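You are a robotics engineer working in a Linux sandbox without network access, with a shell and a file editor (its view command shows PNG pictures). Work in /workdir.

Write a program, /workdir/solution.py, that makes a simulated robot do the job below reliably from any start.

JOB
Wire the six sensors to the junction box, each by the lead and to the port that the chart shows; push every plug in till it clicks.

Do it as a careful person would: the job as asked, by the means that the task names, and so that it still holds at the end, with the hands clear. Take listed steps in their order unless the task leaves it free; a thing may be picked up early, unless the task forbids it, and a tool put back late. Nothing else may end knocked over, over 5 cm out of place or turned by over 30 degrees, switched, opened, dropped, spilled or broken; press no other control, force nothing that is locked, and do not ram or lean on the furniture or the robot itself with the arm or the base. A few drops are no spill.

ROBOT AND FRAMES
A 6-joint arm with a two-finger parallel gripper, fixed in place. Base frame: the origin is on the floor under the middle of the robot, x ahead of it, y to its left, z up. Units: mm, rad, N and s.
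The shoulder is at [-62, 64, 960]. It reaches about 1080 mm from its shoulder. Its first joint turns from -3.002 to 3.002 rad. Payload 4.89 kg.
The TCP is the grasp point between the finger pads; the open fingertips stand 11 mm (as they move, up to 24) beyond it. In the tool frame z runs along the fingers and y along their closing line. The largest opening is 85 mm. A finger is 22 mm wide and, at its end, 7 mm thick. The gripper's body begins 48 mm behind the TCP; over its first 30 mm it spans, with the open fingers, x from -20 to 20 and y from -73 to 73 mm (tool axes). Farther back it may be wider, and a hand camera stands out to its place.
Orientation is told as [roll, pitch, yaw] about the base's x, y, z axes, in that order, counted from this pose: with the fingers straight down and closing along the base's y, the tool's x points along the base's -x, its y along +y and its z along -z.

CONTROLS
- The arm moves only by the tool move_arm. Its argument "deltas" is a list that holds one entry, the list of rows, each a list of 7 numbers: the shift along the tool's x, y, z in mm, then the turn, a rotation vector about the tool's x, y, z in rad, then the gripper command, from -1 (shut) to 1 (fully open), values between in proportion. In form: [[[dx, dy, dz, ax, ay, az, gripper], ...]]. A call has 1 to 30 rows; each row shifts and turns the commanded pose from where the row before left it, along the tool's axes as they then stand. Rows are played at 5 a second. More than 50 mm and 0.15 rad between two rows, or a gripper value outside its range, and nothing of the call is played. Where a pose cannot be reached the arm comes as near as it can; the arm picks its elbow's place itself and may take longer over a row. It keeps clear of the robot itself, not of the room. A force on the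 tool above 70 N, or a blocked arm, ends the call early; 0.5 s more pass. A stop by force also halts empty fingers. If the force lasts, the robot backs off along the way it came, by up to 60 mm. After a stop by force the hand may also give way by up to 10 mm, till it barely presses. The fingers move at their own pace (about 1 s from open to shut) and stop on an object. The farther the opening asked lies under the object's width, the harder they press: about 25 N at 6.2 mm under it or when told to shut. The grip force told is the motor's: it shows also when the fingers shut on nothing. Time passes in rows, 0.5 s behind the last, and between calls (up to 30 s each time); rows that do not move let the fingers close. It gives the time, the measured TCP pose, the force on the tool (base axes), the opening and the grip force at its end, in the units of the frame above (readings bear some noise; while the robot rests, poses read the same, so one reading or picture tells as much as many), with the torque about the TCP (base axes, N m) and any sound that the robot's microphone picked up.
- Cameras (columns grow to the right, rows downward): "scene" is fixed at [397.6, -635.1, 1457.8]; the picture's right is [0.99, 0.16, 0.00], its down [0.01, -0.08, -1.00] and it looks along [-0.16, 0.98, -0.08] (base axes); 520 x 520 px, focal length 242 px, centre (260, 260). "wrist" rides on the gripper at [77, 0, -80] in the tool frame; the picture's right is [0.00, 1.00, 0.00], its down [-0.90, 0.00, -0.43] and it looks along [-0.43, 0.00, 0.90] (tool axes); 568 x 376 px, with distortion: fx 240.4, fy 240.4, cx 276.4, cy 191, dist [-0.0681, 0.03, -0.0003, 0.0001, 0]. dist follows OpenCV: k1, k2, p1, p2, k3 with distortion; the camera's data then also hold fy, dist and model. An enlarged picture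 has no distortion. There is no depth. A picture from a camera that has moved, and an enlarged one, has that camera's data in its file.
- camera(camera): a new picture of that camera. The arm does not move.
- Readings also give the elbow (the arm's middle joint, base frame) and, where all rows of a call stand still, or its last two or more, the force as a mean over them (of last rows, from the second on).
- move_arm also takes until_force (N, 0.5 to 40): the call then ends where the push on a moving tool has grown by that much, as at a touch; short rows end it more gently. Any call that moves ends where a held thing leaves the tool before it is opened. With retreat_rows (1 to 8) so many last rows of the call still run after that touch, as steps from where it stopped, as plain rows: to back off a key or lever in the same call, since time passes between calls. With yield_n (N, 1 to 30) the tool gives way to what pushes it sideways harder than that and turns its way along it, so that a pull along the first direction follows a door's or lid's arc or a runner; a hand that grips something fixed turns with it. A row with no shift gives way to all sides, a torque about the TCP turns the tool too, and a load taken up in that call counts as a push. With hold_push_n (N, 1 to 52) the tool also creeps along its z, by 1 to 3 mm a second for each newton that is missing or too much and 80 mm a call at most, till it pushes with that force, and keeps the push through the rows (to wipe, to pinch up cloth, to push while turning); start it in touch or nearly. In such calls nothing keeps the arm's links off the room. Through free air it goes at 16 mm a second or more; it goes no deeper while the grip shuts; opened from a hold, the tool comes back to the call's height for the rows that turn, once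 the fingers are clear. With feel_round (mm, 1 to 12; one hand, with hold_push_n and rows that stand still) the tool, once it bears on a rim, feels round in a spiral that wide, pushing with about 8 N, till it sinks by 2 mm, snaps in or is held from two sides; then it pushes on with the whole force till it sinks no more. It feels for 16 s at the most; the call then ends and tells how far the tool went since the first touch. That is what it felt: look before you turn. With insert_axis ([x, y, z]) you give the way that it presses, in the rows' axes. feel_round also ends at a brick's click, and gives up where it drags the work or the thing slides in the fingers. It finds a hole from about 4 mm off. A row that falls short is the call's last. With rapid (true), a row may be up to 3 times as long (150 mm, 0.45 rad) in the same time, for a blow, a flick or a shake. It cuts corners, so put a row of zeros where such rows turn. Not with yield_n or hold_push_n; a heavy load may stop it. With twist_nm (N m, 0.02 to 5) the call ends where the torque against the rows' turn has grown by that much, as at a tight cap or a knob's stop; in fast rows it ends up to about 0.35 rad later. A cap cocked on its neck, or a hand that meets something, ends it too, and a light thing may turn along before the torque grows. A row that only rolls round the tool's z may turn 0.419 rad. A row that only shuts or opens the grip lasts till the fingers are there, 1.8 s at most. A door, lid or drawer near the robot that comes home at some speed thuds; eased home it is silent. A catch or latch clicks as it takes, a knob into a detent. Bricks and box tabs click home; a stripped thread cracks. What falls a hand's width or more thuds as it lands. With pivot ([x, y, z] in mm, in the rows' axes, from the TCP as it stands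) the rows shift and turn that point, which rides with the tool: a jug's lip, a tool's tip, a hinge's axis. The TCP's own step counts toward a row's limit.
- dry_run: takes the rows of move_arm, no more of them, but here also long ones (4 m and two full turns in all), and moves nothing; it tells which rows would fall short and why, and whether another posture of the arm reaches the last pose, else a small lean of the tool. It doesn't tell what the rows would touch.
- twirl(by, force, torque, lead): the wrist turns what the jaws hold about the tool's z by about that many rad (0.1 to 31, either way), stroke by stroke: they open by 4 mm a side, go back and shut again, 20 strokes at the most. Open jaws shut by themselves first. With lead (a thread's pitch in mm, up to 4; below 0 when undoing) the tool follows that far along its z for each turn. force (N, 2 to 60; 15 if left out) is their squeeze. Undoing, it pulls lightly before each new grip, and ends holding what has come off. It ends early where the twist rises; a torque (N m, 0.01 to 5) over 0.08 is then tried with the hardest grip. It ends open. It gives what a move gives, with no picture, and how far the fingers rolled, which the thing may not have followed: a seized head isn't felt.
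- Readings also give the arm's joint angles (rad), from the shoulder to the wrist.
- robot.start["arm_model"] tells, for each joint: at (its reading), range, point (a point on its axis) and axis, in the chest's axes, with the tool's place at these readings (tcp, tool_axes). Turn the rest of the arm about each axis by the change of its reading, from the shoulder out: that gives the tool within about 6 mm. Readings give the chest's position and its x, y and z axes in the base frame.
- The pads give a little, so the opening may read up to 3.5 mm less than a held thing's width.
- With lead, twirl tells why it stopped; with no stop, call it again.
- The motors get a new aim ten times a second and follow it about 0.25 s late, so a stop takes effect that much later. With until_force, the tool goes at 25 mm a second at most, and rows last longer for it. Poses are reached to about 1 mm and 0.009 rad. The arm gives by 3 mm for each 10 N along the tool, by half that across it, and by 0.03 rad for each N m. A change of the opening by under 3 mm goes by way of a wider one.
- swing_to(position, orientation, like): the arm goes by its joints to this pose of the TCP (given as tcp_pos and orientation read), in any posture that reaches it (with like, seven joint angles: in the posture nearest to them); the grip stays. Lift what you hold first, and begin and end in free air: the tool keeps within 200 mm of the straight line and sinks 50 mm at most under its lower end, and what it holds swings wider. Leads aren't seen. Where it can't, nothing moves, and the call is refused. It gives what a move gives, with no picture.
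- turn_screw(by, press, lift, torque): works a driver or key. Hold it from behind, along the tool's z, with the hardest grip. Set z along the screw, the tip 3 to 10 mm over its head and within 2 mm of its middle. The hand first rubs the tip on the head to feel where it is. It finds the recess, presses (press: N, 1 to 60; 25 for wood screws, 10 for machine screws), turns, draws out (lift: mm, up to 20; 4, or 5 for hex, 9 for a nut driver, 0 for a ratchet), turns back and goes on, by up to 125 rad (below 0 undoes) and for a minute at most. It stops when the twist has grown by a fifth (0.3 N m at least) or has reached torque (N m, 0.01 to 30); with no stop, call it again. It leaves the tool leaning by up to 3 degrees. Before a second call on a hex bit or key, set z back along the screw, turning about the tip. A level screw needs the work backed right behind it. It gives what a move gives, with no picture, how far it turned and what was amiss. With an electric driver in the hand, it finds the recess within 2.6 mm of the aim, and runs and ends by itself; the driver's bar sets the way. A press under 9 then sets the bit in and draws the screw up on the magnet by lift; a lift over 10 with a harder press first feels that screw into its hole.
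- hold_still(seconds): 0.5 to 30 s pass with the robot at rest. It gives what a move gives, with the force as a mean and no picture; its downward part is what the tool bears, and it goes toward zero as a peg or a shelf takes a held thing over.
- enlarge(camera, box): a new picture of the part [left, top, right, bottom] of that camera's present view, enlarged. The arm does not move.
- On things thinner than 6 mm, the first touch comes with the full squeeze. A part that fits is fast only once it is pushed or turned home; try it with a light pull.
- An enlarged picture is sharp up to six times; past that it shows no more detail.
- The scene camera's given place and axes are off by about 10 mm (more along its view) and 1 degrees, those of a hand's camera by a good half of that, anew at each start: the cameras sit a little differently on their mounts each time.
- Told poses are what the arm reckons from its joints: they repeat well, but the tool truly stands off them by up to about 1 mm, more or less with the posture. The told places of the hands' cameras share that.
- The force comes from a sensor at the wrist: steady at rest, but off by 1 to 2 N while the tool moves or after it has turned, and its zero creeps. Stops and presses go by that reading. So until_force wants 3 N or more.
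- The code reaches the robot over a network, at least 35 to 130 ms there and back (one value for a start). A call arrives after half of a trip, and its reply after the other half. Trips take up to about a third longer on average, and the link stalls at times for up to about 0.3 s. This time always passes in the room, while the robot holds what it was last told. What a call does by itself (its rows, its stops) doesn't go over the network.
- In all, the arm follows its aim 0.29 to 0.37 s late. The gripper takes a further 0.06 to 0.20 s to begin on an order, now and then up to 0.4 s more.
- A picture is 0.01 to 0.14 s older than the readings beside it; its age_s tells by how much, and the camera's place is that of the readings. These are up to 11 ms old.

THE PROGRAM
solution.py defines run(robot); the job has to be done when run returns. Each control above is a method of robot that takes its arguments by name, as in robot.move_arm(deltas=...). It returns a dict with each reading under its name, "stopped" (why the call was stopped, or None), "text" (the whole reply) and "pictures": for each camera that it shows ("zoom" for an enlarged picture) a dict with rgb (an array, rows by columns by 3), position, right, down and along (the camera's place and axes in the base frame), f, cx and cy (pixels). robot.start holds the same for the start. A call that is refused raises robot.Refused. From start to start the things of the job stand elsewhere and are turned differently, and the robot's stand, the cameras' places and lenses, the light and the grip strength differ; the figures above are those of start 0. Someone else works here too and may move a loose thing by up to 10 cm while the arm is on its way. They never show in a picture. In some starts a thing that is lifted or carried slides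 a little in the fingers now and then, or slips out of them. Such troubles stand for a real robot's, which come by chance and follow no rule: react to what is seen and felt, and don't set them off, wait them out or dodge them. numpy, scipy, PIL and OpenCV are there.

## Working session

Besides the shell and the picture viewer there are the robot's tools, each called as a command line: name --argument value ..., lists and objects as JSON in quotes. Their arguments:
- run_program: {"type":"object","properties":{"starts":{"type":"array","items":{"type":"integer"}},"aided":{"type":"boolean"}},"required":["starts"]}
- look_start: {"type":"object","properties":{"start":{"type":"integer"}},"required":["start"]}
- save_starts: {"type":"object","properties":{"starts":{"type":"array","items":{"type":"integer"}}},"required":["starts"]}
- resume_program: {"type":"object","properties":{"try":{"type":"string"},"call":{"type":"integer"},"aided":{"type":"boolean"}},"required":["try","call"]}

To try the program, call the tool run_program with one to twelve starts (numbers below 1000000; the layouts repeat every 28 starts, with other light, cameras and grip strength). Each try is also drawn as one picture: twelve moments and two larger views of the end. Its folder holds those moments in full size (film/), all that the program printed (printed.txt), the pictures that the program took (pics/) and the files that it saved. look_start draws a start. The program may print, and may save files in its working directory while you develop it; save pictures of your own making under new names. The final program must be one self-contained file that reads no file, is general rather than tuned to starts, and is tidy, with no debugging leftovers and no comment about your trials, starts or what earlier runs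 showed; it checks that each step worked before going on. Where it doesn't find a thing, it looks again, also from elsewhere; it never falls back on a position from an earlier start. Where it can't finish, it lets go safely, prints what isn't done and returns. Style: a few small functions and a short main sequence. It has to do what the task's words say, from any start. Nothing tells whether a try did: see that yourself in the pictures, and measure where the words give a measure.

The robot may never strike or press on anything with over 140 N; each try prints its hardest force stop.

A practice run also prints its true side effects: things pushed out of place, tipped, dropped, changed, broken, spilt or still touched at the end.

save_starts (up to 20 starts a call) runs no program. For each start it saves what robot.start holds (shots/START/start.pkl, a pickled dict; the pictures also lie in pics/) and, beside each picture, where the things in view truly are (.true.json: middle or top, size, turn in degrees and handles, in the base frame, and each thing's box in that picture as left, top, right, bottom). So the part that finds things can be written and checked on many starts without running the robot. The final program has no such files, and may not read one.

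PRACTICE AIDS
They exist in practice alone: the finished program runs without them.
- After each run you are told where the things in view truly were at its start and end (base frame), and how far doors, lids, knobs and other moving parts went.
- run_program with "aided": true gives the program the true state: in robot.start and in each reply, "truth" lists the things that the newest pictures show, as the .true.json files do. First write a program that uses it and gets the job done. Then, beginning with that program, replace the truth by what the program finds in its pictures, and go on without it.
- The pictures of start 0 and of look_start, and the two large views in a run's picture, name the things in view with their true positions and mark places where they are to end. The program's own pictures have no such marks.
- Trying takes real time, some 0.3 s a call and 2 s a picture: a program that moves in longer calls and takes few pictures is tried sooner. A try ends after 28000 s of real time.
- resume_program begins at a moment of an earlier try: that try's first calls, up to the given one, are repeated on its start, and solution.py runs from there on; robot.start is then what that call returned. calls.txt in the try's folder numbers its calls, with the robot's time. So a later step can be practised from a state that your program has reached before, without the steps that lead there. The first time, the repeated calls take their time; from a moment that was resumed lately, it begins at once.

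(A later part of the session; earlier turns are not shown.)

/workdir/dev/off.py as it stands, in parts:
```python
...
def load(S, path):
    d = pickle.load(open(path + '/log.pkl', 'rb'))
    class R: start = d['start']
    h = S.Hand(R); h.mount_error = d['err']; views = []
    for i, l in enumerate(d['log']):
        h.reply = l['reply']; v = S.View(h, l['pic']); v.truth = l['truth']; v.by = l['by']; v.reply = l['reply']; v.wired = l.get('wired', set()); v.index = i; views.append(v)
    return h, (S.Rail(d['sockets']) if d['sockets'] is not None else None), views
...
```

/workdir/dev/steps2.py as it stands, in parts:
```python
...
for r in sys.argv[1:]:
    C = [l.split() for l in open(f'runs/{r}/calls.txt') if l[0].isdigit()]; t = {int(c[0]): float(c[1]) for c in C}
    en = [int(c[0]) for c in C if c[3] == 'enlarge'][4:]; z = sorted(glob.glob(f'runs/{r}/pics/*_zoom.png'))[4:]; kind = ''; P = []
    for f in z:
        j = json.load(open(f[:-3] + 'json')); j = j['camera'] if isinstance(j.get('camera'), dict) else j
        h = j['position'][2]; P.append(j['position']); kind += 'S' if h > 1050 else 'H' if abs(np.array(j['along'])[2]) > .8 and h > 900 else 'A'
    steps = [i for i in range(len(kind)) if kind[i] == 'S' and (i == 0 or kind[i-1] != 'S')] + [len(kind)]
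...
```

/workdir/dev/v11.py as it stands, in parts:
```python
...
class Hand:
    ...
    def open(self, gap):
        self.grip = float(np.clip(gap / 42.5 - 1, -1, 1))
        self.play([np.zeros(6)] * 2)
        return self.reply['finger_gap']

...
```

View /workdir/o_ver.png

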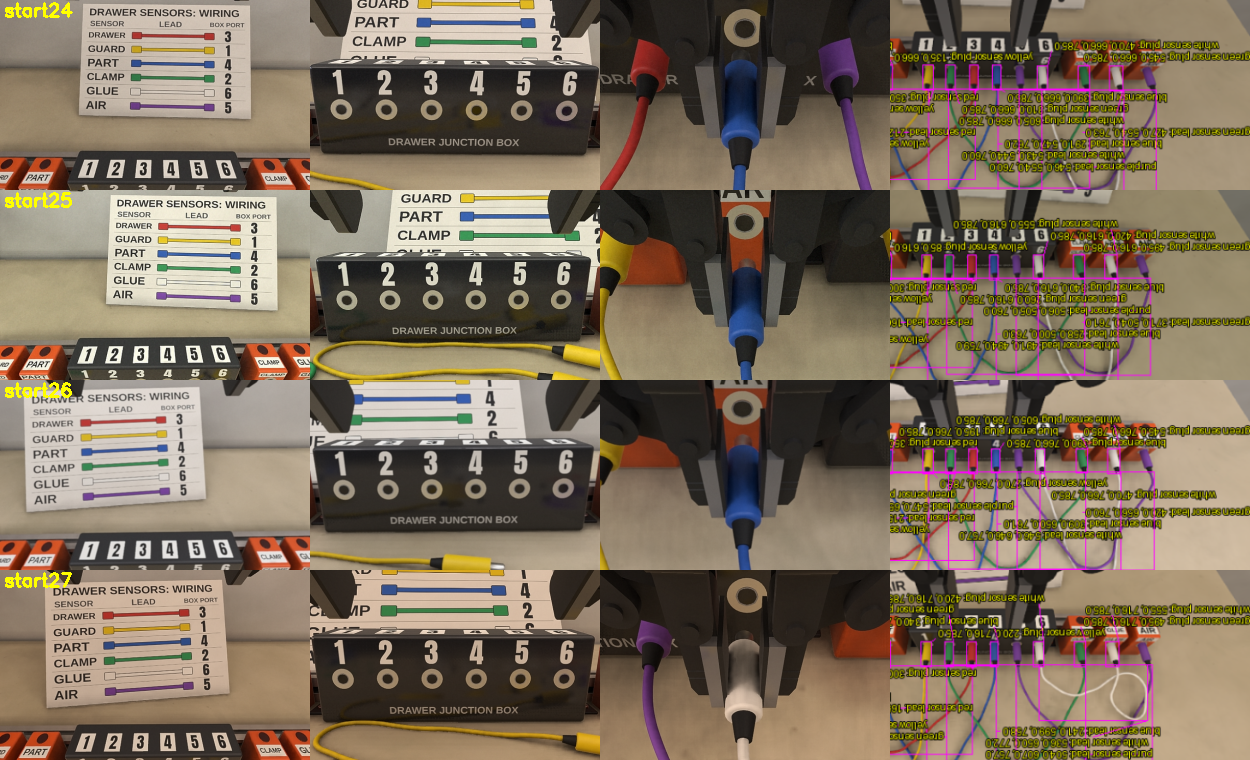

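View /workdir/o.png

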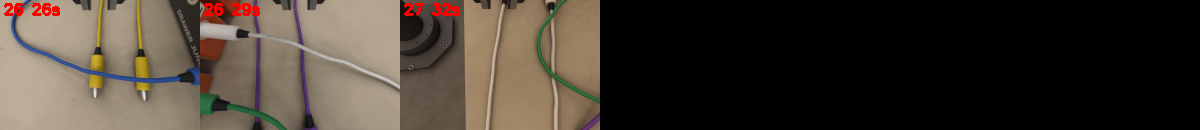

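```bash
cd /workdir && python - <<'E'
import glob, json, cv2, numpy as np
r = 'runs/035_start26'
C = [l.split() for l in open(r + '/calls.txt') if l[0].isdigit()]
en = [(int(c[0]), float(c[1])) for c in C if c[3] == 'enlarge'][4:]; z = sorted(glob.glob(r + '/pics/*_zoom.png'))[4:]; ims = []
for (n, t), f in zip(en, z):
    j = json.load(open(f[:-3] + 'json')); j = j['camera'] if isinstance(j.get('camera'), dict) else j
    P, Rr, D, A = (np.array(j[k]) for k in ('position', 'right', 'down', 'along'))
    if P[2] < 1050 or P[0] > 350: continue
    d = np.array([195, 730, 775.]) - P; u = np.array([j['cx'], j['cy']]) + j['f'] * np.array([d @ Rr, d @ D]) / (d @ A)
    im = cv2.imread(f)
    if not 40 < u[0] < im.shape[1] - 40: continue
    s = j['f'] / (d @ A) * 120
    c = cv2.resize(cv2.getRectSubPix(im, (int(2 * s), int(1.6 * s)), (float(u[0]), float(u[1] - .2 * s))), (240, 192), interpolation=cv2.INTER_AREA)[::-1, ::-1].copy()
    cv2.putText(c, 'call %d' % n, (3, 186), 0, .5, (0, 0, 255), 2); ims.append(c)
ims = ims[-15:]
while len(ims) % 5: ims.append(ims[0] * 0)
cv2.imwrite('o.png', np.vstack([np.hstack(ims[i:i + 5]) for i in range(0, len(ims), 5)]))
t = {int(c[0]): float(c[1]) for c in C}; print([(n + 1, round(t[n + 1] - t[n], 1)) for n in range(358, 384)])
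E
```

```text
[(359, 1.6), (360, 1.6), (361, 1.1), (362, 2.8), (363, 4.4), (364, 1.7), (365, 2.2), (366, 1.4), (367, 1.5), (368, 1.2), (369, 1.6), (370, 4.3), (371, 1.6), (372, 2.2), (373, 1.6), (374, 1.6), (375, 1.2), (376, 1.5), (377, 4.4), (378, 1.8), (379, 1.6), (380, 1.5), (381, 1.2), (382, 1.6), (383, 4.3), (384, 1.8)]
```

View /workdir/o.png

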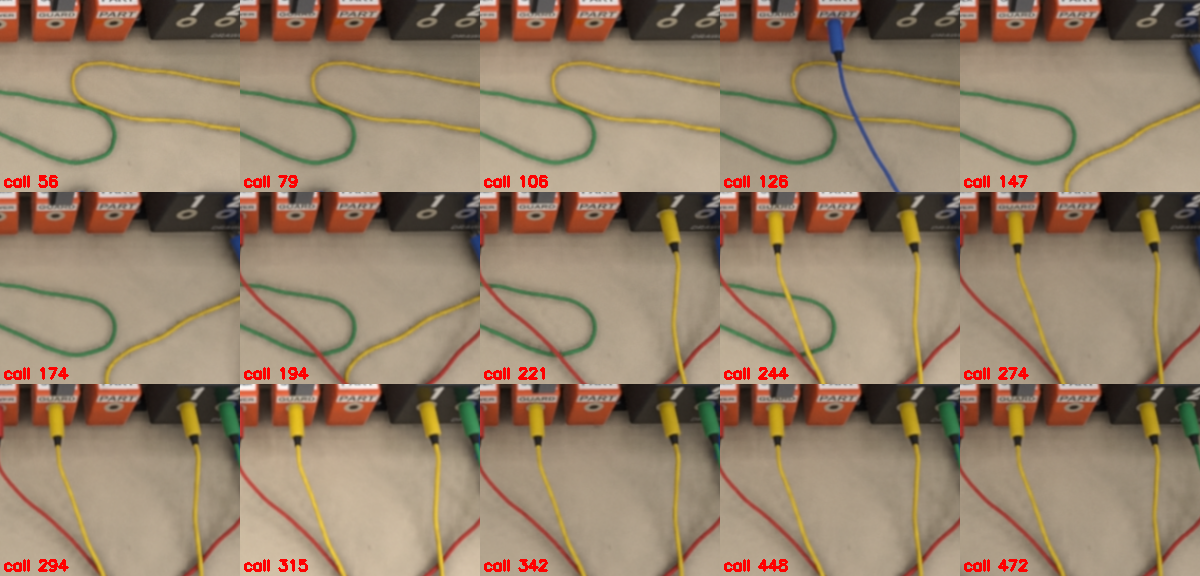

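```bash
cd /workdir && for r in runs/032_start* runs/033_start* runs/035_start*; do cmp solution.py $r/solution.py || echo "differs: $r"; done; python -c "import solution; print(solution.run)"; wc -l solution.py
```

```text
<function run at 0x7f4ec8792f20>
955 solution.py
```

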